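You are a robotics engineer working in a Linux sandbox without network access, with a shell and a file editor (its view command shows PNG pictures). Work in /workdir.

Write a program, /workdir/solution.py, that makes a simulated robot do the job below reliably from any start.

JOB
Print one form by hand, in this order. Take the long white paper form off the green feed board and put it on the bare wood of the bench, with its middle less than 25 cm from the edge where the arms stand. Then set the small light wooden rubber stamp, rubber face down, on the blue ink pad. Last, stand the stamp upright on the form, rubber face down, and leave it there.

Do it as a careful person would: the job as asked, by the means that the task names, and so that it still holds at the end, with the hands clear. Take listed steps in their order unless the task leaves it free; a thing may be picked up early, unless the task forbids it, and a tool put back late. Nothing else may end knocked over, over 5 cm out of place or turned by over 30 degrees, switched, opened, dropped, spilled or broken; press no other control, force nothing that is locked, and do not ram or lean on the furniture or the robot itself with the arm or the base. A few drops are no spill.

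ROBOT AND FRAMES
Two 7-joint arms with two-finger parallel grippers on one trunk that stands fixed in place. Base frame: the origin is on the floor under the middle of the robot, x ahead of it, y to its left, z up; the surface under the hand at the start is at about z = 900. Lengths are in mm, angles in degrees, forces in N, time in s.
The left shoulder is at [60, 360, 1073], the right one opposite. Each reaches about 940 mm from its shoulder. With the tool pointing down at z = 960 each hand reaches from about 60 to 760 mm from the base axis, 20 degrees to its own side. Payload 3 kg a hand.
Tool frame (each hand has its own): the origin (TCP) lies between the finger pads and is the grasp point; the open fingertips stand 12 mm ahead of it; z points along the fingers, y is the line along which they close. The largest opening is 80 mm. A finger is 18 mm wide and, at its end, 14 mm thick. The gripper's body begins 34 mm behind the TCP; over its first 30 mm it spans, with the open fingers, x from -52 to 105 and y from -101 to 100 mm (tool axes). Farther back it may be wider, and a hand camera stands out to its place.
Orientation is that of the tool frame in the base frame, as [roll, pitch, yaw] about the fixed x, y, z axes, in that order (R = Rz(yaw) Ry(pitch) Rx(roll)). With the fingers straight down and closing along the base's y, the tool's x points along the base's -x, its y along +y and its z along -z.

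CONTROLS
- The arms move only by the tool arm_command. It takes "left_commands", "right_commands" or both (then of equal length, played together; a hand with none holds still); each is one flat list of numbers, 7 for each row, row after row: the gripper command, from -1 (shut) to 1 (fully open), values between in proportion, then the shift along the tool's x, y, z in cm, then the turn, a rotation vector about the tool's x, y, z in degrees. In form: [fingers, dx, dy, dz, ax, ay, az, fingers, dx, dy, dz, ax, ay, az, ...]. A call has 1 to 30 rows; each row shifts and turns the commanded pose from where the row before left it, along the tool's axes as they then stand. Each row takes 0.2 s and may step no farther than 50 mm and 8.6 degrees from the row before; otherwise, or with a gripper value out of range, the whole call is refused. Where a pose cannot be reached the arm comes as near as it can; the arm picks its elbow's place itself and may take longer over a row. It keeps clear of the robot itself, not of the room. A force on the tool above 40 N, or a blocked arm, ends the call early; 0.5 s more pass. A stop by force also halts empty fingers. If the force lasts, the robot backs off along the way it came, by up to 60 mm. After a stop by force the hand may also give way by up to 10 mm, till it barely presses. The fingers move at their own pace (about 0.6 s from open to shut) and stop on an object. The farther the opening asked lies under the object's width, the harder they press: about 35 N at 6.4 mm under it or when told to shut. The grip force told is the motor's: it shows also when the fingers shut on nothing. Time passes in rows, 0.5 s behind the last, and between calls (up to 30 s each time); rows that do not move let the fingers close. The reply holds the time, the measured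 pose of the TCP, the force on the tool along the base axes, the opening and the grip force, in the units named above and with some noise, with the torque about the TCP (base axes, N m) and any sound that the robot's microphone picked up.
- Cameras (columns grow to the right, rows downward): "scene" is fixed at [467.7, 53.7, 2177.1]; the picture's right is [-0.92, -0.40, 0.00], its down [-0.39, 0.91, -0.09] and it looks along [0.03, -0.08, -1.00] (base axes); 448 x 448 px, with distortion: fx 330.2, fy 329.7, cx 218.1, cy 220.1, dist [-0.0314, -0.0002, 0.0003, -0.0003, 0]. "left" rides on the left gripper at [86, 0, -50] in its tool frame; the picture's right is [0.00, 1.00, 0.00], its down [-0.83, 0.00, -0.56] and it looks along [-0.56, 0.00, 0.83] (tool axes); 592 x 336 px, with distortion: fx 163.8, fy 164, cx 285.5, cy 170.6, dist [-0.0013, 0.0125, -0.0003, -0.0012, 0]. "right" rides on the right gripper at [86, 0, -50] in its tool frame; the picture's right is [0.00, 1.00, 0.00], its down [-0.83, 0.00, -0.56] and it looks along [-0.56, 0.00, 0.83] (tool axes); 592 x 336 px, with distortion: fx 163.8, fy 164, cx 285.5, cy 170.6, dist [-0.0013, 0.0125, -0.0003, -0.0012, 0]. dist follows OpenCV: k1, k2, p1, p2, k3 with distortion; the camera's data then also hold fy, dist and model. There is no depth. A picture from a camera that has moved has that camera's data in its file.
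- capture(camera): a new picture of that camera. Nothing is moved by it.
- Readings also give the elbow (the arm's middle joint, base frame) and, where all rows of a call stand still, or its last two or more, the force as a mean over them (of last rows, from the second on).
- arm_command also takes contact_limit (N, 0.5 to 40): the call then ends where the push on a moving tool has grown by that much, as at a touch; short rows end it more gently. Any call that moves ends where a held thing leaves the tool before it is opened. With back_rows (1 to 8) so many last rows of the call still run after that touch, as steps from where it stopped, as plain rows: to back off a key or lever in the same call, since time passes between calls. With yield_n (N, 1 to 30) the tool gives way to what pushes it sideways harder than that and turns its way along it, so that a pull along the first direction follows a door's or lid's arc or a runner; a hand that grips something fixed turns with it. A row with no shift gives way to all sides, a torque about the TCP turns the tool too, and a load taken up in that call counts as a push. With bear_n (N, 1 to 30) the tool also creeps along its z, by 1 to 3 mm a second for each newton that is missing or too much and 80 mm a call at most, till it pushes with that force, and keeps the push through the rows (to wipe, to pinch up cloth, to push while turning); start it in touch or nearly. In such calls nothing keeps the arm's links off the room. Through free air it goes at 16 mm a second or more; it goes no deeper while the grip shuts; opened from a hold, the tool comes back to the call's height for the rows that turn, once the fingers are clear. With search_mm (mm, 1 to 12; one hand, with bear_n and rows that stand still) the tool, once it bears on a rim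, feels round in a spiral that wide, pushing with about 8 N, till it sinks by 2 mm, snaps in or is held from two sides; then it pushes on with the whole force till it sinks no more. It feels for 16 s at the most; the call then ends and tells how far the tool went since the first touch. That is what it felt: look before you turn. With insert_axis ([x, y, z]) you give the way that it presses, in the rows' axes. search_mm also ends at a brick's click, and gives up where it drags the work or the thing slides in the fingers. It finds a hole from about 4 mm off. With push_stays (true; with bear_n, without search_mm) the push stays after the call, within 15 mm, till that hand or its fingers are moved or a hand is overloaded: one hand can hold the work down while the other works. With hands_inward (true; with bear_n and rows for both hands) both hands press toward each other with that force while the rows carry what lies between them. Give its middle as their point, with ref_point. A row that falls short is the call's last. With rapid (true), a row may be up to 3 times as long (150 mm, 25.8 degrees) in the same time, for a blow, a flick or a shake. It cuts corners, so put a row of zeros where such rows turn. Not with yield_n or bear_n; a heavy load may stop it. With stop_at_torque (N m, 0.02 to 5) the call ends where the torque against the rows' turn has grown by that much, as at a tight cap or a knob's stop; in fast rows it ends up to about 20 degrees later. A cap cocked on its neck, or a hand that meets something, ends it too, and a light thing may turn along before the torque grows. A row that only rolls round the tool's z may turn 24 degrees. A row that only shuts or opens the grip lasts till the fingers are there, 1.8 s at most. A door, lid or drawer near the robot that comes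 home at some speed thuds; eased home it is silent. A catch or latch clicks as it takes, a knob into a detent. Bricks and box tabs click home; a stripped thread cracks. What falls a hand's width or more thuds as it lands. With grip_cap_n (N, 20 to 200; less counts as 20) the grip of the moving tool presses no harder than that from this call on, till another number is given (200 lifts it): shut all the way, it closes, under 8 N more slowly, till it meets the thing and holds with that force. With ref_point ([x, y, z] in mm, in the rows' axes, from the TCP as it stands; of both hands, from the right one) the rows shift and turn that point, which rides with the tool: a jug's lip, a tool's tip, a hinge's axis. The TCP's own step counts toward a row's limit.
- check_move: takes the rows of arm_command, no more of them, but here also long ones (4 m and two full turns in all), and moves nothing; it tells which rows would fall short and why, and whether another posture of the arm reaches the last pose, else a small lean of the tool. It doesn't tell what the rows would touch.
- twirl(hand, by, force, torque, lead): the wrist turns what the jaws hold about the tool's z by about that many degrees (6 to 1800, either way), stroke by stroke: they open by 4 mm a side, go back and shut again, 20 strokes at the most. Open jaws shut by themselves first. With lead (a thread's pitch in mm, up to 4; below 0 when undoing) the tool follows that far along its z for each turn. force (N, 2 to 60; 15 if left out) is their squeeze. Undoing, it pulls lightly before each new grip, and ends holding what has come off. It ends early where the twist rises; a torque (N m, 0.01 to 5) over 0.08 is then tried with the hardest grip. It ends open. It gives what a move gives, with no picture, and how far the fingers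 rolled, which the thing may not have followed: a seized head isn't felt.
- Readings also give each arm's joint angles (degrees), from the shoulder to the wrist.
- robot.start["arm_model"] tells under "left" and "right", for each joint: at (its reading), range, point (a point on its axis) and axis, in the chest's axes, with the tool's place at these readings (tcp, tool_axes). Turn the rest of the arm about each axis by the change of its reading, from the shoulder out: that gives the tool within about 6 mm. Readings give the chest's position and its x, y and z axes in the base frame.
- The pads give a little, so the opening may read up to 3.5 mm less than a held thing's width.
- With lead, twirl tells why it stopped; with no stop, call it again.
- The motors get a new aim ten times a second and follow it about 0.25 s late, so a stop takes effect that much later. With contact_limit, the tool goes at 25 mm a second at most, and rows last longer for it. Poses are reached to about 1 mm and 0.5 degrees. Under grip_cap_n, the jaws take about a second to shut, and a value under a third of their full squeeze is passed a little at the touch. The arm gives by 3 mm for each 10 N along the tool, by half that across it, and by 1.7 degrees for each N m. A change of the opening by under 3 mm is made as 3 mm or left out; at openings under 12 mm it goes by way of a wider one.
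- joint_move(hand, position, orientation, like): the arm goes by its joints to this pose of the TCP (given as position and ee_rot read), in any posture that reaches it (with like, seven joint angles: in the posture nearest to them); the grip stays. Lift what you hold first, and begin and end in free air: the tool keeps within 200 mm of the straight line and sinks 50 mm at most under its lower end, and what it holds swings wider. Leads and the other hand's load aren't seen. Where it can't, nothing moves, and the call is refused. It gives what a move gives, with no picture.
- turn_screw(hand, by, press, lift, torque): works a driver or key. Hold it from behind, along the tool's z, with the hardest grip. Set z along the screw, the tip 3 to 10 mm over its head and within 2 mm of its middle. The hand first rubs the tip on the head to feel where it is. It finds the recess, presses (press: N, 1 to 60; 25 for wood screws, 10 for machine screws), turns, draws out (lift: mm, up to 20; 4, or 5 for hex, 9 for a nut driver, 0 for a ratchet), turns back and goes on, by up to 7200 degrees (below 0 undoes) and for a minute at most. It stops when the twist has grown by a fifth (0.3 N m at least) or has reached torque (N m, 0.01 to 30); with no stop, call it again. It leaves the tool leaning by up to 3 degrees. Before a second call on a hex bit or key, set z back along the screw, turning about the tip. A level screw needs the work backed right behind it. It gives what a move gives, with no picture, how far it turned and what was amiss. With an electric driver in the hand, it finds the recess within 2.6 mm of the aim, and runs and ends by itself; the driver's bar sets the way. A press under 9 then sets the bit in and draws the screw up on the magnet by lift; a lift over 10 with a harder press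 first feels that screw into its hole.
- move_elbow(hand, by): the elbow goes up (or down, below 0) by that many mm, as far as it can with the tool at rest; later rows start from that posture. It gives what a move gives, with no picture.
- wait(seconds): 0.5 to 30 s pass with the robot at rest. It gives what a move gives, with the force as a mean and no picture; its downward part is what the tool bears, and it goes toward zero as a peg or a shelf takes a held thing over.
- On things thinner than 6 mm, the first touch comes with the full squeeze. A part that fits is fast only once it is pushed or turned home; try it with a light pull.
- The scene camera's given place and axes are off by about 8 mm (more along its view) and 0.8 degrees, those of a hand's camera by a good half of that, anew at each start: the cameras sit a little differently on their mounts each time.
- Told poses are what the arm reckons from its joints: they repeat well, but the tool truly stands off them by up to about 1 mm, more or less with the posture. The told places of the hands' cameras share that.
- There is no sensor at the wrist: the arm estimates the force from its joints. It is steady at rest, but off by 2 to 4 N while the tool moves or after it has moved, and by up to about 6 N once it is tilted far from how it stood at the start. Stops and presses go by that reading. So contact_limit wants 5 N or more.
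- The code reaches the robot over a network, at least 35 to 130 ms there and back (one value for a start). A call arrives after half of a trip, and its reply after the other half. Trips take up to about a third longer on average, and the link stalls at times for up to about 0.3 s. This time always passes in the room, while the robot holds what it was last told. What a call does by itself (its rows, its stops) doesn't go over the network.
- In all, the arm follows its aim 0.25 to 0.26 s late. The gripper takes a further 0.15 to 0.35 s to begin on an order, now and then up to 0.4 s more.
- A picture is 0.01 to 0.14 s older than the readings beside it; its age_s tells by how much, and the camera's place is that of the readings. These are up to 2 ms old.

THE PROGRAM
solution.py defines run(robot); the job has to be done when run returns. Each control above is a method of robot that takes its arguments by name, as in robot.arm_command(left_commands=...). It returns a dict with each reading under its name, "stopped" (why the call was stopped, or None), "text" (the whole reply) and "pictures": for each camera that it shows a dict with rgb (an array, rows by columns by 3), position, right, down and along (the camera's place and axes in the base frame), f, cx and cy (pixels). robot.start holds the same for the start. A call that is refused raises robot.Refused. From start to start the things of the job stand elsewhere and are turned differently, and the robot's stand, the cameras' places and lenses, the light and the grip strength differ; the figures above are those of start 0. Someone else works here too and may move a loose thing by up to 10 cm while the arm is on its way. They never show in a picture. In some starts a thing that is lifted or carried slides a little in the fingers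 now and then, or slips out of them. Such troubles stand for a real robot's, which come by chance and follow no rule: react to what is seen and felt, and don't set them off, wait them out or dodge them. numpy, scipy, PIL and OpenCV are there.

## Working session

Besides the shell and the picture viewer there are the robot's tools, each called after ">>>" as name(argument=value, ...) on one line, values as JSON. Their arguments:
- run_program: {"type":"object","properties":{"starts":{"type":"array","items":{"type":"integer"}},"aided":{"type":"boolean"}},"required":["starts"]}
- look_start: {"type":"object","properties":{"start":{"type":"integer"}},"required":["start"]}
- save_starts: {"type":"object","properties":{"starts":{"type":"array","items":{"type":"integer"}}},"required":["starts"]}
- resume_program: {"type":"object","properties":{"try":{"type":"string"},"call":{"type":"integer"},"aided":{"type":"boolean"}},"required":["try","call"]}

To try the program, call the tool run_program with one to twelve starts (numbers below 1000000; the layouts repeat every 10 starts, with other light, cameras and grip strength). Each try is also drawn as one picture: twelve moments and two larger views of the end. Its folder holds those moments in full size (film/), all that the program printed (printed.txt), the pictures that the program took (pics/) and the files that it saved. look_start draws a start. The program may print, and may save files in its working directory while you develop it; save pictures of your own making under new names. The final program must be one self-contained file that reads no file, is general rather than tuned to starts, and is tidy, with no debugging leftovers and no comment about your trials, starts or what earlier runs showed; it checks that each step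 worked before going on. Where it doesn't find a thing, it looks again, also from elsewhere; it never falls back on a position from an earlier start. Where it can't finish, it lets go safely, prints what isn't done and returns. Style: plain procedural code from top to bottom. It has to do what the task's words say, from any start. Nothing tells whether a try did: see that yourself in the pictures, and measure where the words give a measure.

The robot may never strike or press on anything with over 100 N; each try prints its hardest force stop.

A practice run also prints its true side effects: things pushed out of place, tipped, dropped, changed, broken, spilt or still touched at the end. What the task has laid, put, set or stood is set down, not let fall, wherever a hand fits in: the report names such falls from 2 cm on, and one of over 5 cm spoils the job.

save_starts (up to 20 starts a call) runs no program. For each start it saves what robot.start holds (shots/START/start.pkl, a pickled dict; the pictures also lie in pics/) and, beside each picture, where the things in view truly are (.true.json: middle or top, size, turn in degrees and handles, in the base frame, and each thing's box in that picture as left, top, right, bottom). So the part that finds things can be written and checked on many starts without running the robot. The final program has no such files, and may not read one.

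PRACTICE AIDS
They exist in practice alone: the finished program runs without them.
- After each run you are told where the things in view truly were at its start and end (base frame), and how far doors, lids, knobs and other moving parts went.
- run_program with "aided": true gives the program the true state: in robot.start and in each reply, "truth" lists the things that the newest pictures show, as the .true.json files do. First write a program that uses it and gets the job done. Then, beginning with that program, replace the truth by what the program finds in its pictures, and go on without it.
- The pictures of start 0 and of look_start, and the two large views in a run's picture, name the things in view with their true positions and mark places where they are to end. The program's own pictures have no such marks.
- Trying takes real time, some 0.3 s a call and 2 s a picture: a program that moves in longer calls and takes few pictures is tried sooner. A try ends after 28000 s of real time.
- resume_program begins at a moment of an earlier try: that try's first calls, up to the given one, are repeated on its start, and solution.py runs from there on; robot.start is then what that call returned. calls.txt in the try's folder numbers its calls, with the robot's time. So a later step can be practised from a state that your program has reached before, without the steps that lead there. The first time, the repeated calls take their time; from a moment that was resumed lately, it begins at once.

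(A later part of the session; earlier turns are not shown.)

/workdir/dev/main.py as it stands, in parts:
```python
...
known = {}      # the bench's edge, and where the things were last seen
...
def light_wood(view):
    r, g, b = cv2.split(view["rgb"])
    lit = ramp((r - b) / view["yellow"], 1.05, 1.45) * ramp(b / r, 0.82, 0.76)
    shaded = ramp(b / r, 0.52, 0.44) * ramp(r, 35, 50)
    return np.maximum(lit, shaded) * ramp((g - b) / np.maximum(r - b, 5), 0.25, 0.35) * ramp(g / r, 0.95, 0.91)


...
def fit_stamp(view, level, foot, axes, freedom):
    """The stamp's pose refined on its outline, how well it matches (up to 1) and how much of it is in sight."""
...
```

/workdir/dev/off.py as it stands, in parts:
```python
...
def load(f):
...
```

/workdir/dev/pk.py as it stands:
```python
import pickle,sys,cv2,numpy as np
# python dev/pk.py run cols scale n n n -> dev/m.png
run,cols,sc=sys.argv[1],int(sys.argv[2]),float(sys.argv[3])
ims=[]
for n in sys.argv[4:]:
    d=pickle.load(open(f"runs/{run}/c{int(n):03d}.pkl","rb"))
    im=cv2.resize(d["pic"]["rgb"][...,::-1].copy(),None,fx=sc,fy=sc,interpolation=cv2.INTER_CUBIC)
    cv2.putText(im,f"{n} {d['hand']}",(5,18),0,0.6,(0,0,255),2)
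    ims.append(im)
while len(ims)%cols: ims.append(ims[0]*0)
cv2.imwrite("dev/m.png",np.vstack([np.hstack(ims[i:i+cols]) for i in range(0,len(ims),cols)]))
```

>>> run_program(starts=[100,111,122,133,144,155,166,177,188,199], aided=true)

```text
start 100: the program ran to its end; ended at 169 s after 102 calls; force stops 0; side effects: none; picture: runs/007_start100/film.png
truly, at the start (base frame, mm): overtime form middle [867.0, -87.0, 985.0], its own corners [[873.0, 126.0, 964.0], [715.0, -240.0, 986.0], [862.0, -302.0, 987.0], [1018.0, 66.0, 986.0]], 100% lying open; front bench strip top [347.0, -44.0, 900.0], turned -85.0 degrees; rubber stamp middle [513.0, 415.0, 939.0], turned -110.0 degrees; rag middle [662.0, 116.0, 919.0], its own corners [[674.0, 125.0, 900.0], [758.0, 84.0, 920.0], [719.0, 129.0, 958.0], [549.0, 152.0, 900.0]], 26% lying open; rag middle [688.0, 230.0, 913.0], its own corners [[690.0, 247.0, 901.0], [689.0, 148.0, 900.0], [675.0, 258.0, 922.0], [706.0, 341.0, 900.0]], 26% lying open; rag middle [596.0, -21.0, 918.0], its own corners [[600.0, -19.0, 900.0], [635.0, 33.0, 914.0], [601.0, 26.0, 918.0], [493.0, -39.0, 903.0]], 20% lying open; numbering head middle [743.0, 26.0, 912.0], turned -97.0 degrees; plastic spacer middle [763.0, 81.0, 903.0], turned -51.0 degrees; feed board middle [902.0, -211.0, 975.0], turned to -0.0 degrees (shut 0.0, open 35.0); packing board middle [736.0, -61.0, 902.0], its own corners [[686.0, -19.0, 900.0], [687.0, -104.0, 900.0], [787.0, -103.0, 900.0], [786.0, -18.0, 900.0]], 100% lying open
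truly, at the end (base frame, mm): overtime form middle [347.0, 34.0, 900.0], its own corners [[247.0, 225.0, 900.0], [288.0, -173.0, 900.0], [447.0, -156.0, 900.0], [406.0, 241.0, 900.0]], 100% lying open; front bench strip top [347.0, -44.0, 900.0], turned -85.0 degrees; rubber stamp middle [345.0, 33.0, 939.0], turned -78.0 degrees; stamp pad top [373.0, -588.0, 914.0], turned 5.0 degrees; ink pad middle [370.0, -552.0, 908.0], turned 5.0 degrees
truly, parts that move: feed board turns from 0 (shut) to 35 (open) degrees: -0 at the start, -0 to -0 on the way, -0 at the end; numbering head plunger slides from 0 (shut) to 2 (open) mm: -0 at the start, -0 to -0 on the way, -0 at the end
The form lies on the bench with the inked stamp standing on it.

start 111: the program ran to its end; ended at 152 s after 101 calls; force stops 0; side effects: none; picture: runs/007_start111/film.png
truly, at the start (base frame, mm): overtime form middle [858.0, -215.0, 985.0], its own corners [[901.0, -6.0, 964.0], [683.0, -340.0, 986.0], [817.0, -426.0, 987.0], [1033.0, -90.0, 986.0]], 100% lying open; front bench strip top [353.0, -85.0, 900.0], turned -94.0 degrees; rubber stamp middle [626.0, 235.0, 939.0], turned -152.0 degrees; stamp pad top [381.0, -346.0, 914.0], turned 102.0 degrees; rag middle [691.0, 20.0, 919.0], its own corners [[705.0, 27.0, 900.0], [780.0, -28.0, 920.0], [749.0, 23.0, 958.0], [586.0, 74.0, 900.0]], 26% lying open; ink pad middle [346.0, -354.0, 908.0], turned 102.0 degrees; rag middle [736.0, 128.0, 913.0], its own corners [[741.0, 145.0, 901.0], [723.0, 47.0, 900.0], [728.0, 158.0, 922.0], [773.0, 234.0, 900.0]], 26% lying open; rag middle [603.0, -104.0, 918.0], its own corners [[607.0, -102.0, 900.0], [651.0, -57.0, 914.0], [616.0, -59.0, 918.0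], [498.0, -104.0, 903.0]], 20% lying open; feed board middle [872.0, -343.0, 975.0], turned to -0.0 degrees (shut 0.0, open 35.0); plastic spacer middle [784.0, -32.0, 903.0], turned -61.0 degrees; numbering head middle [756.0, -82.0, 912.0], turned -106.0 degrees; packing board middle [734.0, -167.0, 902.0], its own corners [[692.0, -117.0, 900.0], [678.0, -201.0, 900.0], [777.0, -217.0, 900.0], [791.0, -133.0, 900.0]], 100% lying open
truly, at the end (base frame, mm): overtime form middle [378.0, 107.0, 900.0], its own corners [[313.0, 312.0, 900.0], [283.0, -87.0, 900.0], [442.0, -99.0, 900.0], [473.0, 300.0, 900.0]], 100% lying open; front bench strip top [353.0, -85.0, 900.0], turned -94.0 degrees; rubber stamp middle [378.0, 105.0, 939.0], turned 91.0 degrees; stamp pad top [381.0, -346.0, 914.0], turned 102.0 degrees; ink pad middle [346.0, -354.0, 908.0], turned 102.0 degrees
truly, parts that move: feed board turns from 0 (shut) to 35 (open) degrees: -0 at the start, -0 to -0 on the way, -0 at the end; numbering head plunger slides from 0 (shut) to 2 (open) mm: -0 at the start, -0 to -0 on the way, -0 at the end
The form lies on the bench with the inked stamp standing on it.

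start 122: the program ran to its end; ended at 159 s after 101 calls; force stops 0; side effects: none; picture: runs/007_start122/film.png
truly, at the start (base frame, mm): overtime form middle [838.0, -139.0, 985.0], its own corners [[858.0, 73.0, 964.0], [677.0, -282.0, 986.0], [820.0, -354.0, 987.0], [999.0, 4.0, 986.0]], 100% lying open; front bench strip top [322.0, -63.0, 900.0], turned -88.0 degrees; rubber stamp middle [561.0, 426.0, 939.0], turned 136.0 degrees; stamp pad top [337.0, -511.0, 914.0], turned 94.0 degrees; rag middle [680.0, 188.0, 913.0], its own corners [[683.0, 206.0, 901.0], [676.0, 107.0, 900.0], [669.0, 217.0, 922.0], [705.0, 299.0, 900.0]], 26% lying open; rag middle [647.0, 77.0, 919.0], its own corners [[660.0, 85.0, 900.0], [740.0, 39.0, 920.0], [704.0, 86.0, 958.0], [536.0, 120.0, 900.0]], 26% lying open; plastic spacer middle [745.0, 35.0, 903.0], turned -55.0 degrees; numbering head middle [722.0, -18.0, 912.0], turned -100.0 degrees; rag middle [572.0, -56.0, 918.0], its own corners [[576.0, -54.0, 900.0], [615.0, -4.0, 914.0], [580.0, -10.0, 918.0], [468.0, -67.0, 903.0]], 20% lying open; brass plug middle [756.0, -9.0, 903.0], turned -68.0 degrees; tape roll middle [813.0, 34.0, 909.0], turned -88.0 degrees; feed board middle [865.0, -265.0, 975.0], turned to -0.0 degrees (shut 0.0, open 35.0); packing board middle [710.0, -105.0, 902.0], its own corners [[662.0, -59.0, 900.0], [657.0, -144.0, 900.0], [757.0, -150.0, 900.0], [762.0, -65.0, 900.0]], 100% lying open; small spanner middle [790.0, -18.0, 905.0], turned -78.0 degrees; lead spacer middle [790.0, -18.0, 902.0], turned -38.0 degrees; bottle cap middle [851.0, 41.0, 907.0], turned -88.0 degrees
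truly, at the end (base frame, mm): overtime form middle [325.0, 104.0, 900.0], its own corners [[239.0, 302.0, 900.0], [251.0, -98.0, 900.0], [411.0, -93.0, 900.0], [399.0, 307.0, 900.0]], 100% lying open; front bench strip top [322.0, -63.0, 900.0], turned -88.0 degrees; rubber stamp middle [326.0, 101.0, 939.0], turned -91.0 degrees; stamp pad top [337.0, -511.0, 914.0], turned 94.0 degrees; ink pad middle [301.0, -514.0, 908.0], turned 94.0 degrees
truly, parts that move: feed board turns from 0 (shut) to 35 (open) degrees: -0 at the start, -0 to -0 on the way, -0 at the end; numbering head plunger slides from 0 (shut) to 2 (open) mm: -0 at the start, -0 to -0 on the way, -0 at the end
The form lies on the bench with the inked stamp standing on it.

start 133: the program ran to its end; ended at 162 s after 105 calls; force stops 0; side effects: none; picture: runs/007_start133/film.png
truly, at the start (base frame, mm): overtime form middle [895.0, -103.0, 985.0], its own corners [[915.0, 110.0, 964.0], [734.0, -246.0, 986.0], [877.0, -317.0, 987.0], [1055.0, 41.0, 986.0]], 100% lying open; front bench strip top [379.0, -28.0, 900.0], turned -88.0 degrees; rubber stamp middle [613.0, 293.0, 939.0], turned 93.0 degrees; stamp pad top [450.0, -531.0, 914.0], turned 2.0 degrees; rag middle [703.0, 113.0, 919.0], its own corners [[716.0, 121.0, 900.0], [797.0, 75.0, 920.0], [761.0, 123.0, 958.0], [593.0, 156.0, 900.0]], 26% lying open; rag middle [736.0, 225.0, 913.0], its own corners [[740.0, 242.0, 901.0], [732.0, 143.0, 900.0], [725.0, 254.0, 922.0], [761.0, 335.0, 900.0]], 26% lying open; rag middle [629.0, -20.0, 918.0], its own corners [[633.0, -18.0, 900.0], [671.0, 32.0, 914.0], [637.0, 26.0, 918.0], [525.0, -32.0, 903.0]], 20% lying open; numbering head middle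 [779.0, 18.0, 912.0], turned -100.0 degrees; plastic spacer middle [802.0, 71.0, 903.0], turned -55.0 degrees; ink pad middle [449.0, -495.0, 908.0], turned 2.0 degrees; brass plug middle [813.0, 27.0, 903.0], turned -68.0 degrees; packing board middle [766.0, -68.0, 902.0], its own corners [[719.0, -23.0, 900.0], [714.0, -108.0, 900.0], [814.0, -114.0, 900.0], [819.0, -29.0, 900.0]], 100% lying open; tape roll middle [870.0, 71.0, 909.0], turned -88.0 degrees; small spanner middle [847.0, 19.0, 905.0], turned -78.0 degrees; lead spacer middle [847.0, 19.0, 902.0], turned -38.0 degrees; bottle cap middle [908.0, 77.0, 907.0], turned -88.0 degrees
truly, at the end (base frame, mm): overtime form middle [384.0, 37.0, 900.0], its own corners [[300.0, 235.0, 900.0], [308.0, -164.0, 900.0], [468.0, -161.0, 900.0], [460.0, 239.0, 900.0]], 100% lying open; front bench strip top [379.0, -28.0, 900.0], turned -88.0 degrees; rubber stamp middle [384.0, 35.0, 939.0], turned 95.0 degrees; stamp pad top [450.0, -531.0, 914.0], turned 2.0 degrees
truly, parts that move: numbering head plunger slides from 0 (shut) to 2 (open) mm: -0 at the start, -0 to -0 on the way, -0 at the end; feed board turns from 0 (shut) to 35 (open) degrees: -0 at the start, -0 to -0 on the way, -0 at the end
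The form lies on the bench with the inked stamp standing on it.

start 144: the program ran to its end; ended at 224 s after 144 calls; force stops 0; side effects: none; picture: runs/007_start144/film.png
truly, at the start (base frame, mm): overtime form middle [876.0, -39.0, 985.0], its own corners [[905.0, 172.0, 964.0], [709.0, -175.0, 986.0], [849.0, -253.0, 987.0], [1042.0, 97.0, 986.0]], 100% lying open; front bench strip top [363.0, 58.0, 900.0], turned -91.0 degrees; rubber stamp middle [524.0, 203.0, 939.0], turned 45.0 degrees; stamp pad top [374.0, -403.0, 914.0], turned 105.0 degrees; rag middle [693.0, 185.0, 919.0], its own corners [[707.0, 192.0, 900.0], [785.0, 142.0, 920.0], [751.0, 191.0, 958.0], [585.0, 232.0, 900.0]], 26% lying open; rag middle [613.0, 55.0, 918.0], its own corners [[617.0, 57.0, 900.0], [658.0, 105.0, 914.0], [623.0, 101.0, 918.0], [509.0, 48.0, 903.0]], 20% lying open; rag middle [731.0, 295.0, 913.0], its own corners [[735.0, 312.0, 901.0], [724.0, 214.0, 900.0], [721.0, 324.0, 922.0], [761.0, 404.0, 900.0]], 26% lying open; numbering head middle [765.0, 87.0, 912.0], turned -103.0 degrees; plastic spacer middle [790.0, 138.0, 903.0], turned -57.0 degrees; feed board middle [898.0, -166.0, 975.0], turned to -0.0 degrees (shut 0.0, open 35.0); ink pad middle [340.0, -413.0, 908.0], turned 105.0 degrees; packing board middle [749.0, 0.0, 902.0], its own corners [[703.0, 48.0, 900.0], [695.0, -37.0, 900.0], [794.0, -47.0, 900.0], [803.0, 38.0, 900.0]], 100% lying open; small spanner middle [833.0, 84.0, 905.0], turned -81.0 degrees; lead spacer middle [833.0, 84.0, 902.0], turned -41.0 degrees; tape roll middle [858.0, 135.0, 909.0], turned -91.0 degrees
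truly, at the end (base frame, mm): overtime form middle [370.0, 23.0, 900.0], its own corners [[292.0, 223.0, 900.0], [288.0, -177.0, 900.0], [448.0, -178.0, 900.0], [452.0, 222.0, 900.0]], 100% lying open; front bench strip top [363.0, 58.0, 900.0], turned -91.0 degrees; rubber stamp middle [369.0, 21.0, 939.0], turned -84.0 degrees; stamp pad top [374.0, -403.0, 914.0], turned 105.0 degrees; ink pad middle [340.0, -413.0, 908.0], turned 105.0 degrees
truly, parts that move: feed board turns from 0 (shut) to 35 (open) degrees: -0 at the start, -0 to -0 on the way, -0 at the end; numbering head plunger slides from 0 (shut) to 2 (open) mm: -0 at the start, -0 to -0 on the way, -0 at the end
The form lies on the bench with the inked stamp standing on it.

start 155: the program ran to its end; ended at 179 s after 118 calls; force stops 0; side effects: none; picture: runs/007_start155/film.png
truly, at the start (base frame, mm): overtime form middle [908.0, -125.0, 985.0], its own corners [[916.0, 88.0, 964.0], [755.0, -277.0, 986.0], [902.0, -341.0, 987.0], [1060.0, 27.0, 986.0]], 100% lying open; front bench strip top [388.0, -79.0, 900.0], turned -85.0 degrees; rubber stamp middle [602.0, 260.0, 939.0], turned -171.0 degrees; stamp pad top [463.0, -403.0, 914.0], turned 59.0 degrees; rag middle [704.0, 80.0, 919.0], its own corners [[717.0, 88.0, 900.0], [800.0, 46.0, 920.0], [761.0, 92.0, 958.0], [592.0, 116.0, 900.0]], 26% lying open; rag middle [731.0, 193.0, 913.0], its own corners [[733.0, 210.0, 901.0], [732.0, 111.0, 900.0], [718.0, 221.0, 922.0], [750.0, 304.0, 900.0]], 26% lying open; rag middle [638.0, -58.0, 918.0], its own corners [[641.0, -55.0, 900.0], [677.0, -4.0, 914.0], [643.0, -11.0, 918.0], [534.0, -75.0, 903.0]], 20% lying open; ink pad middle [432.0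, -385.0, 908.0], turned 59.0 degrees; plastic spacer middle [805.0, 43.0, 903.0], turned -52.0 degrees; numbering head middle [785.0, -11.0, 912.0], turned -97.0 degrees; brass plug middle [819.0, -1.0, 903.0], turned -65.0 degrees; tape roll middle [873.0, 46.0, 909.0], turned -85.0 degrees; small spanner middle [853.0, -7.0, 905.0], turned -75.0 degrees; packing board middle [778.0, -98.0, 902.0], its own corners [[728.0, -56.0, 900.0], [728.0, -141.0, 900.0], [828.0, -141.0, 900.0], [828.0, -56.0, 900.0]], 100% lying open; lead spacer middle [853.0, -7.0, 902.0], turned -35.0 degrees; bottle cap middle [911.0, 55.0, 907.0], turned -85.0 degrees
truly, at the end (base frame, mm): overtime form middle [381.0, 100.0, 900.0], its own corners [[280.0, 290.0, 900.0], [323.0, -107.0, 900.0], [482.0, -90.0, 900.0], [439.0, 307.0, 900.0]], 100% lying open; front bench strip top [388.0, -79.0, 900.0], turned -85.0 degrees; rubber stamp middle [379.0, 102.0, 939.0], turned -80.0 degrees; stamp pad top [463.0, -403.0, 914.0], turned 59.0 degrees; ink pad middle [432.0, -385.0, 908.0], turned 59.0 degrees
truly, parts that move: feed board turns from 0 (shut) to 35 (open) degrees: -0 at the start, -0 to -0 on the way, -0 at the end; numbering head plunger slides from 0 (shut) to 2 (open) mm: -0 at the start, -0 to -0 on the way, -0 at the end
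The form lies on the bench with the inked stamp standing on it.

start 166: the program ran to its end; ended at 144 s after 117 calls; force stops 0; side effects: none; picture: runs/007_start166/film.png
truly, at the start (base frame, mm): overtime form middle [829.0, -195.0, 985.0], its own corners [[852.0, 17.0, 964.0], [665.0, -335.0, 986.0], [807.0, -409.0, 987.0], [992.0, -55.0, 986.0]], 100% lying open; front bench strip top [314.0, -110.0, 900.0], turned -89.0 degrees; rubber stamp middle [515.0, 161.0, 939.0], turned 118.0 degrees; stamp pad top [419.0, -529.0, 914.0], turned 139.0 degrees; rag middle [641.0, 24.0, 919.0], its own corners [[654.0, 32.0, 900.0], [734.0, -16.0, 920.0], [699.0, 33.0, 958.0], [531.0, 69.0, 900.0]], 26% lying open; rag middle [676.0, 135.0, 913.0], its own corners [[680.0, 153.0, 901.0], [671.0, 54.0, 900.0], [665.0, 164.0, 922.0], [703.0, 245.0, 900.0]], 26% lying open; rag middle [564.0, -107.0, 918.0], its own corners [[568.0, -105.0, 900.0], [608.0, -57.0, 914.0], [573.0, -61.0, 918.0], [460.0, -117.0, 903.0]], 20% lying open; ink pad middle [395.0, -556.0, 908.0], turned 139.0 degrees; numbering head middle [715.0, -72.0, 912.0], turned -101.0 degrees; plastic spacer middle [739.0, -20.0, 903.0], turned -56.0 degrees; tape roll middle [807.0, -21.0, 909.0], turned -89.0 degrees; packing board middle [701.0, -158.0, 902.0], its own corners [[654.0, -112.0, 900.0], [648.0, -197.0, 900.0], [747.0, -205.0, 900.0], [754.0, -120.0, 900.0]], 100% lying open; small spanner middle [783.0, -73.0, 905.0], turned -79.0 degrees; lead spacer middle [783.0, -73.0, 902.0], turned -39.0 degrees
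truly, at the end (base frame, mm): overtime form middle [322.0, 102.0, 900.0], its own corners [[240.0, 301.0, 900.0], [243.0, -99.0, 900.0], [403.0, -98.0, 900.0], [400.0, 302.0, 900.0]], 100% lying open; front bench strip top [314.0, -110.0, 900.0], turned -89.0 degrees; rubber stamp middle [515.0, 161.0, 939.0], turned 118.0 degrees; stamp pad top [419.0, -529.0, 914.0], turned 139.0 degrees; rag middle [676.0, 135.0, 913.0], its own corners [[680.0, 153.0, 901.0], [671.0, 54.0, 900.0], [665.0, 164.0, 922.0], [703.0, 245.0, 900.0]], 26% lying open; rag middle [641.0, 24.0, 919.0], its own corners [[654.0, 32.0, 900.0], [734.0, -16.0, 920.0], [699.0, 33.0, 957.0], [531.0, 69.0, 900.0]], 26% lying open; rag middle [564.0, -107.0, 918.0], its own corners [[568.0, -105.0, 900.0], [608.0, -57.0, 914.0], [573.0, -61.0, 918.0], [460.0, -117.0, 903.0]], 20% lying open; plastic spacer middle [739.0, -20.0, 903.0], turned -56.0 degrees; numbering head middle [715.0, -72.0, 912.0], turned -101.0 degrees; tape roll middle [807.0, -21.0, 909.0], turned -89.0 degrees; small spanner middle [783.0, -73.0, 905.0], turned -79.0 degrees; lead spacer middle [783.0, -73.0, 902.0], turned -39.0 degrees; packing board middle [701.0, -158.0, 902.0], its own corners [[654.0, -112.0, 900.0], [648.0, -197.0, 900.0], [747.0, -205.0, 900.0], [754.0, -120.0, 900.0]], 100% lying open; bottle cap middle [845.0, -15.0, 907.0], turned -89.0 degrees; bottle cap middle [845.0, -49.0, 909.0], turned -89.0 degrees
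truly, parts that move: numbering head plunger slides from 0 (shut) to 2 (open) mm: -0 at the start, -0 to -0 on the way, -0 at the end; feed board turns from 0 (shut) to 35 (open) degrees: -0 at the start, -0 to -0 on the way, -0 at the end
Stopped: the stamp could not be set on the pad. Not done: setting the stamp on the ink pad, standing the stamp on the form.

start 177: the program ran to its end; ended at 168 s after 117 calls; force stops 0; side effects: none; picture: runs/007_start177/film.png
truly, at the start (base frame, mm): overtime form middle [873.0, -202.0, 985.0], its own corners [[917.0, 7.0, 964.0], [697.0, -326.0, 986.0], [831.0, -413.0, 987.0], [1049.0, -78.0, 986.0]], 100% lying open; front bench strip top [369.0, -68.0, 900.0], turned -95.0 degrees; rubber stamp middle [618.0, 345.0, 939.0], turned -40.0 degrees; stamp pad top [469.0, -336.0, 914.0], turned 14.0 degrees; rag middle [753.0, 142.0, 913.0], its own corners [[758.0, 159.0, 901.0], [740.0, 61.0, 900.0], [745.0, 172.0, 922.0], [790.0, 248.0, 900.0]], 26% lying open; rag middle [707.0, 35.0, 919.0], its own corners [[721.0, 41.0, 900.0], [796.0, -14.0, 920.0], [766.0, 37.0, 958.0], [603.0, 89.0, 900.0]], 26% lying open; ink pad middle [460.0, -301.0, 908.0], turned 14.0 degrees; plastic spacer middle [800.0, -18.0, 903.0], turned -61.0 degrees; rag middle [618.0, -89.0, 918.0], its own corners [[622.0, -88.0, 900.0], [667.0, -43.0, 914.0], [631.0, -44.0, 918.0], [514.0, -89.0, 903.0]], 20% lying open; feed board middle [886.0, -330.0, 975.0], turned to -0.0 degrees (shut 0.0, open 35.0); numbering head middle [772.0, -68.0, 912.0], turned -107.0 degrees; numbering head plunger middle [785.0, -72.0, 920.0], slid to -0.0 (shut 0.0, open 2.0); bolt middle [825.0, -32.0, 906.0], turned -95.0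 degrees; packing board middle [750.0, -153.0, 902.0], its own corners [[707.0, -103.0, 900.0], [693.0, -186.0, 900.0], [792.0, -203.0, 900.0], [806.0, -120.0, 900.0]], 100% lying open; brass plug middle [807.0, -64.0, 903.0], turned -75.0 degrees; tape roll middle [868.0, -27.0, 909.0], turned -95.0 degrees
truly, at the end (base frame, mm): overtime form middle [381.0, 139.0, 900.0], its own corners [[298.0, 338.0, 900.0], [304.0, -62.0, 900.0], [464.0, -60.0, 900.0], [458.0, 340.0, 900.0]], 100% lying open; front bench strip top [369.0, -68.0, 900.0], turned -95.0 degrees; rubber stamp middle [382.0, 137.0, 939.0], turned -86.0 degrees; stamp pad top [469.0, -336.0, 914.0], turned 14.0 degrees; ink pad middle [460.0, -301.0, 908.0], turned 14.0 degrees
truly, parts that move: feed board turns from 0 (shut) to 35 (open) degrees: -0 at the start, -0 to -0 on the way, -0 at the end; numbering head plunger slides from 0 (shut) to 2 (open) mm: -0 at the start, -0 to -0 on the way, -0 at the end
The form lies on the bench with the inked stamp standing on it.

start 188: the program ran to its end; ended at 157 s after 101 calls; force stops 0; side effects: none; picture: runs/007_start188/film.png
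truly, at the start (base frame, mm): overtime form middle [806.0, -197.0, 985.0], its own corners [[830.0, 15.0, 964.0], [642.0, -337.0, 986.0], [784.0, -411.0, 987.0], [970.0, -57.0, 986.0]], 100% lying open; front bench strip top [292.0, -111.0, 900.0], turned -89.0 degrees; rubber stamp middle [538.0, 258.0, 939.0], turned 56.0 degrees; stamp pad top [324.0, -573.0, 914.0], turned 123.0 degrees; rag middle [619.0, 23.0, 919.0], its own corners [[632.0, 31.0, 900.0], [712.0, -17.0, 920.0], [677.0, 31.0, 958.0], [509.0, 68.0, 900.0]], 26% lying open; ink pad middle [294.0, -592.0, 908.0], turned 123.0 degrees; rag middle [542.0, -109.0, 918.0], its own corners [[546.0, -107.0, 900.0], [585.0, -58.0, 914.0], [551.0, -63.0, 918.0], [437.0, -118.0, 903.0]], 20% lying open; rag middle [654.0, 134.0, 913.0], its own corners [[658.0, 151.0, 901.0], [648.0, 52.0, 900.0], [644.0, 163.0, 922.0], [681.0, 243.0, 900.0]], 26% lying open; numbering head middle [693.0, -74.0, 912.0], turned -101.0 degrees; plastic spacer middle [716.0, -21.0, 903.0], turned -56.0 degrees
truly, at the end (base frame, mm): overtime form middle [298.0, 103.0, 900.0], its own corners [[219.0, 304.0, 900.0], [216.0, -96.0, 900.0], [376.0, -98.0, 900.0], [379.0, 302.0, 900.0]], 100% lying open; front bench strip top [292.0, -111.0, 900.0], turned -89.0 degrees; rubber stamp middle [299.0, 101.0, 939.0], turned 86.0 degrees; stamp pad top [324.0, -573.0, 914.0], turned 123.0 degrees; ink pad middle [294.0, -592.0, 908.0], turned 123.0 degrees
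truly, parts that move: numbering head plunger slides from 0 (shut) to 2 (open) mm: -0 at the start, -0 to -0 on the way, -0 at the end; feed board turns from 0 (shut) to 35 (open) degrees: -0 at the start, -0 to -0 on the way, -0 at the end
The form lies on the bench with the inked stamp standing on it.

start 199: the program ran to its end; ended at 134 s after 84 calls; force stops 0; side effects: none; picture: runs/007_start199/film.png
truly, at the start (base frame, mm): overtime form middle [859.0, 10.0, 985.0], its own corners [[894.0, 221.0, 964.0], [689.0, -122.0, 986.0], [827.0, -203.0, 987.0], [1030.0, 142.0, 986.0]], 100% lying open; front bench strip top [350.0, 120.0, 900.0], turned -92.0 degrees; rubber stamp middle [591.0, 438.0, 939.0], turned -47.0 degrees; stamp pad top [356.0, -299.0, 914.0], turned -93.0 degrees; feed board middle [878.0, -118.0, 975.0], turned to -0.0 degrees (shut 0.0, open 35.0); rag middle [683.0, 239.0, 919.0], its own corners [[697.0, 246.0, 900.0], [774.0, 194.0, 920.0], [741.0, 244.0, 958.0], [576.0, 289.0, 900.0]], 26% lying open; rag middle [600.0, 111.0, 918.0], its own corners [[604.0, 113.0, 900.0], [646.0, 159.0, 914.0], [611.0, 156.0, 918.0], [495.0, 106.0, 903.0]], 20% lying open; packing board middle [734.0, 53.0, 902.0], its own corners [[690.0, 101.0, 900.0], [679.0, 17.0, 900.0], [778.0, 4.0, 900.0], [789.0, 89.0, 900.0]], 100% lying open; rag middle [724.0, 347.0, 913.0], its own corners [[729.0, 365.0, 901.0], [714.0, 266.0, 900.0], [715.0, 377.0, 922.0], [757.0, 455.0, 900.0]], 26% lying open; ink pad middle [392.0, -301.0, 908.0], turned -93.0 degrees; numbering head plunger middle [765.0, 135.0, 920.0], slid to -0.0 (shut 0.0, open 2.0); numbering head middle [752.0, 138.0, 912.0], turned -104.0 degrees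; plastic spacer middle [779.0, 190.0, 903.0], turned -59.0 degrees; press switch middle [852.0, -500.0, 978.0], turned to 0.0 degrees (shut 0.0, open 90.0); brass plug middle [787.0, 145.0, 903.0], turned -72.0 degrees; wash dish middle [665.0, -517.0, 919.0], turned -92.0 degrees
truly, at the end (base frame, mm): overtime form middle [355.0, 10.0, 900.0], its own corners [[284.0, 214.0, 900.0], [267.0, -186.0, 900.0], [427.0, -193.0, 900.0], [444.0, 207.0, 900.0]], 100% lying open; front bench strip top [350.0, 120.0, 900.0], turned -92.0 degrees; rubber stamp middle [355.0, 12.0, 939.0], turned -96.0 degrees; stamp pad top [356.0, -299.0, 914.0], turned -93.0 degrees; ink pad middle [392.0, -300.0, 908.0], turned -93.0 degrees
truly, parts that move: feed board turns from 0 (shut) to 35 (open) degrees: -0 at the start, -0 to -0 on the way, -0 at the end; numbering head plunger slides from 0 (shut) to 2 (open) mm: -0 at the start, -0 to -0 on the way, -0 at the end; press switch turns from 0 (shut) to 90 (open) degrees: 0 at the start, 0 to 0 on the way, 0 at the end
The form lies on the bench with the inked stamp standing on it.
```

```bash
cd /workdir
cat > dev/lg.sh <<'E'
#!/bin/bash
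# dev/lg.sh run from to : compact log
sed -n "${2:-1},${3:-9999}p" /workdir/runs/$1/log.txt | sed -E 's/ q \[[^]]*\]//; s/\.0([],> ])/\1/g; s/stopped in row ([0-9]+) \([a-z]+ hand\):/STOP\1/; s/the force on the tool changed by as much as was asked; the ?/touch/; s/arm_c //; s/capture/cap/; s/< form/<F/; s/<stamp/<S/; s/<p pad/<P/' | cut -c1-${W:-170}
E
chmod +x dev/lg.sh; grep -n "form_in_place" runs/007_start166/log.txt; dev/lg.sh 007_start166 40 110
```

```text
40:    form_in_place True
    form_in_place True
38 right t 64.8 [270.3, -380.6, 1300.8] w 80 
40 cap left <F [322, 102, 900]  1> <S [515, 161, 939] 118 0> <P [419, -529, 914] 139 >
42 cap right <F [322, 102, 900]  1> <S [515, 161, 939] 118 0> <P [419, -529, 914] 139 >
    find_pad None
    find_pad {middle=[418.2, -528.8, 914] yaw=139.37 score=0.81 size=[98, 59.4] found=[1, 1, 1, 1]}
    find_stamp {foot=[516.9, 160.1, 900] axes=[yaw119 tilt0] match=0.87 visible=1.00}
    find_stamp {foot=[515.4, 164.3, 900] axes=[yaw122 tilt0] match=0.86 visible=1.00}
43 right t 72.3 [516.7, 160.4, 1071.8] w 66 
45 cap right <F [322, 102, 900]  1> <S [515, 161, 939] 118 0> <P [419, -529, 914] 139 >
    find_stamp {foot=[515.2, 161.7, 900] axes=[yaw118 tilt0] match=0.93 visible=1.00}
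46 right t 74.5 [514.9, 161.6, 1016.1] w 66 
48 cap right <F [322, 102, 900]  1> <S [515, 161, 939] 118 0> <P [419, -529, 914] 139 >
    find_stamp {foot=[515.4, 160.6, 900] axes=[yaw118 tilt0] match=0.95 visible=1.00}
49 right t 78.8 [515.3, 161, 958.6] w 66 
51 cap right <F [322, 102, 900]  1> <S [515, 161, 939] 118 0> <P [419, -529, 914] 139 >
52 right t 81.2 [515.7, 159.3, 1015.6] w 66 
    pick_stamp None
    carry_stamp False
54 cap right <F [322, 102, 900]  1> <S [515, 161, 939] 118 0> <P [419, -529, 914] 139 >
    find_pad None
    find_stamp {foot=[515.3, 161.1, 900] axes=[yaw118 tilt0] match=0.95 visible=1.00}
55 right t 83.5 [515.3, 160.9, 1016.6] w 66 
57 cap right <F [322, 102, 900]  1> <S [515, 161, 939] 118 0> <P [419, -529, 914] 139 >
    find_stamp {foot=[515.2, 160.9, 900] axes=[yaw118 tilt0] match=0.95 visible=1.00}
58 right t 87.8 [515.2, 161.8, 958.5] w 66 
60 cap right <F [322, 102, 900]  1> <S [515, 161, 939] 118 0> <P [419, -529, 914] 139 >
61 right t 90 [515.7, 159.8, 1016] w 66 
    pick_stamp None
    carry_stamp False
63 cap right <F [322, 102, 900]  1> <S [515, 161, 939] 118 0> <P [419, -529, 914] 139 >
    find_pad None
    find_stamp {foot=[515.1, 161.5, 900] axes=[yaw118 tilt0] match=0.95 visible=1.00}
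64 right t 92.3 [515, 161.4, 1016.3] w 66 
66 cap right <F [322, 102, 900]  1> <S [515, 161, 939] 118 0> <P [419, -529, 914] 139 >
    find_stamp {foot=[515.6, 161.1, 900] axes=[yaw118 tilt0] match=0.95 visible=1.00}
67 right t 96.5 [515.1, 161.2, 957.8] w 66 
69 cap right <F [322, 102, 900]  1> <S [515, 161, 939] 118 0> <P [419, -529, 914] 139 >
70 right t 98.8 [515.5, 161.8, 1015.3] w 66 
    pick_stamp None
    carry_stamp False
72 cap right <F [322, 102, 900]  1> <S [515, 161, 939] 118 0> <P [419, -529, 914] 139 >
    find_pad None
    find_stamp {foot=[515.6, 160.6, 900] axes=[yaw118 tilt0] match=0.95 visible=1.00}
73 right t 101.1 [515.8, 160.3, 1016.4] w 66 
75 cap right <F [322, 102, 900]  1> <S [515, 161, 939] 118 0> <P [419, -529, 914] 139 >
    find_stamp {foot=[515.1, 161.4, 900] axes=[yaw118 tilt0] match=0.95 visible=1.00}
76 right t 105.4 [514.8, 161.8, 958.2] w 66 
78 cap right <F [322, 102, 900]  1> <S [515, 161, 939] 118 0> <P [419, -529, 914] 139 >
79 right t 107.7 [515.6, 161.6, 1015.3] w 66 
    pick_stamp None
    carry_stamp False
81 cap right <F [322, 102, 900]  1> <S [515, 161, 939] 118 0> <P [419, -529, 914] 139 >
    find_pad None
    find_stamp {foot=[515.2, 161.5, 900] axes=[yaw117 tilt0] match=0.95 visible=1.00}
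82 right t 109.9 [515.1, 161.3, 1016.2] w 66 
84 cap right <F [322, 102, 900]  1> <S [515, 161, 939] 118 0> <P [419, -529, 914] 139 >
    find_stamp {foot=[515.1, 161.8, 900] axes=[yaw118 tilt0] match=0.94 visible=1.00}
85 right t 114.2 [514.8, 161.8, 958.8] w 66 
87 cap right <F [322, 102, 900]  1> <S [515, 161, 939] 118 0> <P [419, -529, 914] 139 >
88 right t 116.5 [515, 161.3, 1015.1] w 66 
    pick_stamp None
    carry_stamp False
90 cap right <F [322, 102, 900]  1> <S [515, 161, 939] 118 0> <P [419, -529, 914] 139 >
    find_pad None
    find_stamp {foot=[515.6, 161.2, 900] axes=[yaw117 tilt0] match=0.95 visible=1.00}
91 right t 118.8 [515.6, 161, 1016.1] w 66 
93 cap right <F [322, 102, 900]  1> <S [515, 161, 939] 118 0> <P [419, -529, 914] 139 >
    find_stamp {foot=[515.4, 161.4, 900] axes=[yaw117 tilt0] match=0.95 visible=1.00}
94 right t 123 [515.5, 161.6, 958.3] w 66 
96 cap right <F [322, 102, 900]  1> <S [515, 161, 939] 118 0> <P [419, -529, 914] 139 >
```

```bash
cd /workdir && for s in 144 155 177 133; do echo == $s; grep -nE "pick_stamp|carry_stamp|pinch_form|lower_stamp|stands_on|None" runs/007_start$s/log.txt | grep -v "find_pad None" | cut -c1-70 | tr '\n' ';' | sed 's/  */ /g'; echo; done
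cat > dev/t12.py <<'E'
from off import *
ims=[]
for f in sorted(glob.glob("/workdir/runs/007_*/c[0-9]*.pkl")):
    d=pickle.load(open(f,'rb'))
    r=d['readings']; h=d['hand']
    if not(r[h+'_position'][2]<980 and 60<r[h+'_grip_width']<70 and 'form' in d['known']): continue
    if '166' in f and int(f[-7:-4])>60: continue
    v,d=load(f); st=M.known['stamp']
    lv=M.light_wood(v)
    c=M.fit_stamp(v,lv,st['foot'],st['axes'],M.ON_A_TOP)
    print(f[-12:-4],h,f"match {c['match']:.2f} d {np.linalg.norm(c['knob']-st['knob']):.1f} yellow {v['yellow']:.0f}")
    if c['match']<0.75:
        ims.append(np.hstack([np.clip(v['rgb'][100:,180:400,::-1],0,255).astype('u1'),cv2.cvtColor((lv[100:,180:400]*255).astype('u1'),cv2.COLOR_GRAY2BGR)]))
while len(ims)%3: ims.append(ims[0]*0)
cv2.imwrite('dev/m.png',np.vstack([np.hstack(ims[i:i+3]) for i in range(0,len(ims),3)]))
E
python dev/t12.py | paste - - 
```

```text
== 144
35: pinch_form left;56: find_stamp None;57: pick_stamp None;58: carry_stamp False;60: find_stamp None;71: find_stamp None;72: pick_stamp None;73: carry_stamp False;75: find_stamp None;86: find_stamp None;87: pick_stamp None;88: carry_stamp False;90: find_stamp None;101: find_stamp None;102: pick_stamp None;103: carry_stamp False;105: find_stamp None;116: find_stamp None;117: pick_stamp None;118: carry_stamp False;120: find_stamp None;131: find_stamp None;132: pick_stamp None;133: carry_stamp False;135: find_stamp None;152: pick_stamp ([0.0, 0.2, 58.1], [yaw-142 tilt180]);162: lower_stamp True;165: carry_stamp True;169: stands_on True;176: pick_stamp ([0.8, -0.0, 58.3], [yaw112 tilt180]);186: lower_stamp True;189: carry_stamp True;193: stands_on True;
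== 155
34: pinch_form right;62: pick_stamp ([-0.2, 0.2, 58.3], [yaw160 tilt180]);69: carry_stamp False;82: pick_stamp None;83: carry_stamp False;93: pick_stamp None;94: carry_stamp False;104: pick_stamp ([0.1, -0.0, 57.7], [yaw159 tilt180]);114: lower_stamp True;117: carry_stamp True;121: stands_on True;128: pick_stamp ([-0.2, -0.0, 58.1], [yaw131 tilt180]);138: lower_stamp True;141: carry_stamp True;145: stands_on True;
== 177
30: pinch_form right;58: pick_stamp ([0.3, -0.2, 58.3], [yaw38 tilt180]);67: lower_stamp True;70: carry_stamp True;83: pick_stamp ([0.2, 0.0, 58.5], [yaw154 tilt180]);93: lower_stamp True;96: carry_stamp True;100: stands_on True;107: pick_stamp ([0.3, -0.1, 58.0], [yaw160 tilt180]);114: carry_stamp False;127: pick_stamp ([0.8, -0.1, 58.3], [yaw152 tilt180]);137: lower_stamp True;140: carry_stamp True;144: stands_on True;
== 133
35: pinch_form left;63: pick_stamp ([-0.2, -0.0, 58.1], [yaw81 tilt180]);72: lower_stamp True;75: carry_stamp True;88: pick_stamp ([-0.1, -0.2, 57.7], [yaw154 tilt180]);98: lower_stamp True;101: carry_stamp True;105: stands_on True;112: pick_stamp ([0.1, 0.2, 57.9], [yaw-32 tilt180]);122: lower_stamp True;125: carry_stamp True;129: stands_on True;
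100/c052 left match 0.93 d 1.8 yellow 48	100/c073 right match 0.96 d 1.8 yellow 68
100/c090 right match 0.94 d 1.2 yellow 62	111/c051 left match 0.89 d 1.0 yellow 45
111/c072 right match 0.87 d 2.3 yellow 51	111/c089 right match 0.74 d 0.1 yellow 52
122/c051 left match 0.93 d 0.6 yellow 42	122/c072 right match 0.89 d 1.6 yellow 49
122/c089 right match 0.76 d 0.1 yellow 56	133/c055 left match 0.78 d 0.8 yellow 61
133/c076 right match 0.95 d 0.9 yellow 54	133/c093 right match 0.93 d 1.3 yellow 58
144/c115 right match 0.95 d 1.7 yellow 57	144/c132 right match 0.87 d 1.8 yellow 53
155/c054 left match 0.83 d 1.1 yellow 46	155/c071 right match 0.48 d 1.9 yellow 76
155/c080 right match 0.51 d 2.5 yellow 72	155/c089 right match 0.84 d 0.4 yellow 47
155/c106 right match 0.86 d 1.5 yellow 48	166/c051 right match 0.57 d 1.3 yellow 77
166/c060 right match 0.58 d 0.7 yellow 75	177/c051 left match 0.94 d 1.0 yellow 44
177/c072 right match 0.79 d 1.4 yellow 50	177/c089 right match 0.83 d 2.5 yellow 49
177/c105 right match 0.73 d 1.8 yellow 49	188/c051 left match 0.80 d 0.6 yellow 43
188/c072 right match 0.88 d 0.1 yellow 50	188/c089 right match 0.88 d 0.4 yellow 47
199/c055 left match 0.89 d 0.3 yellow 49	199/c072 left match 0.72 d 2.5 yellow 62
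```

View /workdir/dev/m.png

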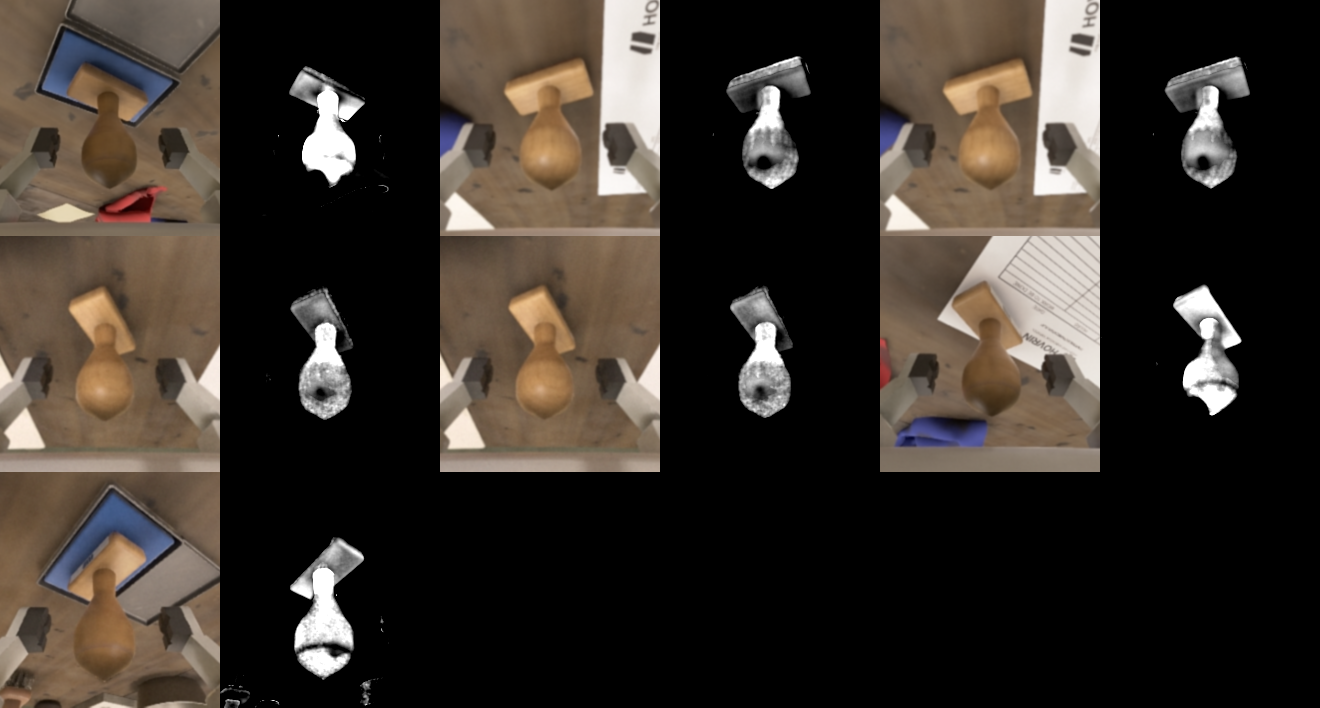

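```bash
cd /workdir && dev/lg.sh 007_start144 46 60; echo; dev/lg.sh 007_start155 58 76; echo; dev/lg.sh 007_start177 105 122; python dev/pk.py 007_start144 2 1.2 $(grep -B1 -m3 "find_stamp None" runs/007_start144/log.txt | grep capture | cut -d' ' -f1 | head -2)
```

```text
42 left t 73.6 [268.8, 380.8, 1299.4] w 79.9 
44 cap left <F [370, 23, 900]  1> <S [524, 203, 939] 45 0> <P [374, -403, 914] 105 >
46 cap right <F [370, 23, 900]  1> <S [524, 203, 939] 45 0> <P [374, -403, 914] 105 >
    find_pad None
    find_pad {middle=[374.8, -403.2, 914] yaw=105.28 score=0.80 size=[98.6, 62] found=[1, 1, 1, 1]}
    find_stamp {foot=[613.1, 639.3, 930] axes=[yaw-171 tilt110] match=0.90 visible=0.99}
    find_stamp {foot=[524.3, 207, 900] axes=[yaw47 tilt0] match=0.87 visible=1.00}
    choose_spot [405, -255, 900]
47 left t 81.7 [669.9, 648.4, 1019] w 66 
49 cap left <F [370, 23, 900]  1> <S [524, 203, 939] 45 0> <P [374, -403, 914] 105 >
    find_stamp None
    pick_stamp None
    carry_stamp False
51 cap left <F [370, 23, 900]  1> <S [524, 203, 939] 45 0> <P [374, -403, 914] 105 >
    find_stamp None

    find_stamp {foot=[602.3, 259.4, 900] axes=[yaw9 tilt0] match=0.97 visible=1.00}
52 left t 86.5 [602.4, 259.4, 958.2] w 66.1 
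54 cap left <F [381, 100, 900]  1> <S [602, 260, 939] -171 0> <P [463, -403, 914] 59 >
55 left t 89.3 [602.3, 259.5, 958.3] w 29.9 
    pick_stamp ([-0.2, 0.2, 58.3], [yaw160 tilt180])
    plan_way ([602.3, 259.4, 930], [475, -25, 930], [510, -170, 930])
56 left t 90.5 [602.6, 259.8, 987.8] w 29.9 
57 left t 93.1 [510.5, 52.3, 990.8] w 0 STOP10 the held thing left the tool; the commanded pose is now the
    move False
58 left t 94.9 [510.9, 53.1, 990.9] w 65.5 
59 left t 96.1 [510.7, 54.8, 1047.3] w 65.5 
    carry_stamp False
61 cap left <F [381, 100, 900]  1> <S [509, 67, 939] -161 0> <P [463, -403, 914] 59 >
    find_stamp {foot=[509.8, 65.5, 900] axes=[yaw17 tilt0] match=0.97 visible=1.00}
62 left t 100.9 [270.1, 379.9, 1300] w 79.6 
63 right t 105.1 [509.7, 65.4, 1070.2] w 65.7 
65 cap right <F [381, 100, 900]  1> <S [509, 67, 939] -161 0> <P [463, -403, 914] 59 >
    find_stamp {foot=[509, 67.9, 900] axes=[yaw19 tilt0] match=0.93 visible=1.00}
66 right t 107.5 [509.2, 67.9, 1015.7] w 65.7 

89 cap right <F [398, 103, 900]  1> <S [463, -334, 953] -166 0> <P [469, -336, 914] 14 >
90 right t 131.9 [465, -334, 972] w 29.7 
    pick_stamp ([0.3, -0.1, 58], [yaw160 tilt180])
    plan_way ([464.8, -333.9, 930], [440.8, -94.9, 930], [416.7, 144.1, 930])
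91 right t 132.8 [465.2, -334.1, 988] w 31.5 
92 right t 136 [433.9, -25, 990.9] w 0 STOP12 the held thing left the tool; the commanded pose is now th
    move False
93 right t 138.1 [433.5, -25, 990.6] w 65.6 
94 right t 139.3 [433.1, -26.6, 1046.4] w 65.6 
    carry_stamp False
96 cap right <F [381, 139, 900]  1> <S [432, -27, 939] -113 0> <P [469, -336, 914] 14 >
    follow_form {middle=[380.9, 138.9, 900] yaw=90.84 score=0.74 size=[401.5, 160.8] found=[0.9, 1, 1, 0.3]}
    find_stamp {foot=[433.9, -26.3, 900] axes=[yaw63 tilt0] match=0.95 visible=1.00}
97 right t 141.5 [434.2, -26.1, 1071.2] w 65.6 
99 cap right <F [381, 139, 900]  1> <S [432, -27, 939] -113 0> <P [469, -336, 914] 14 >
    find_stamp {foot=[434.1, -26.5, 900] axes=[yaw64 tilt0] match=0.95 visible=1.00}
100 right t 143.8 [434.2, -26.6, 1015.8] w 65.6 
102 cap right <F [381, 139, 900]  1> <S [432, -27, 939] -113 0> <P [469, -336, 914] 14 >
```

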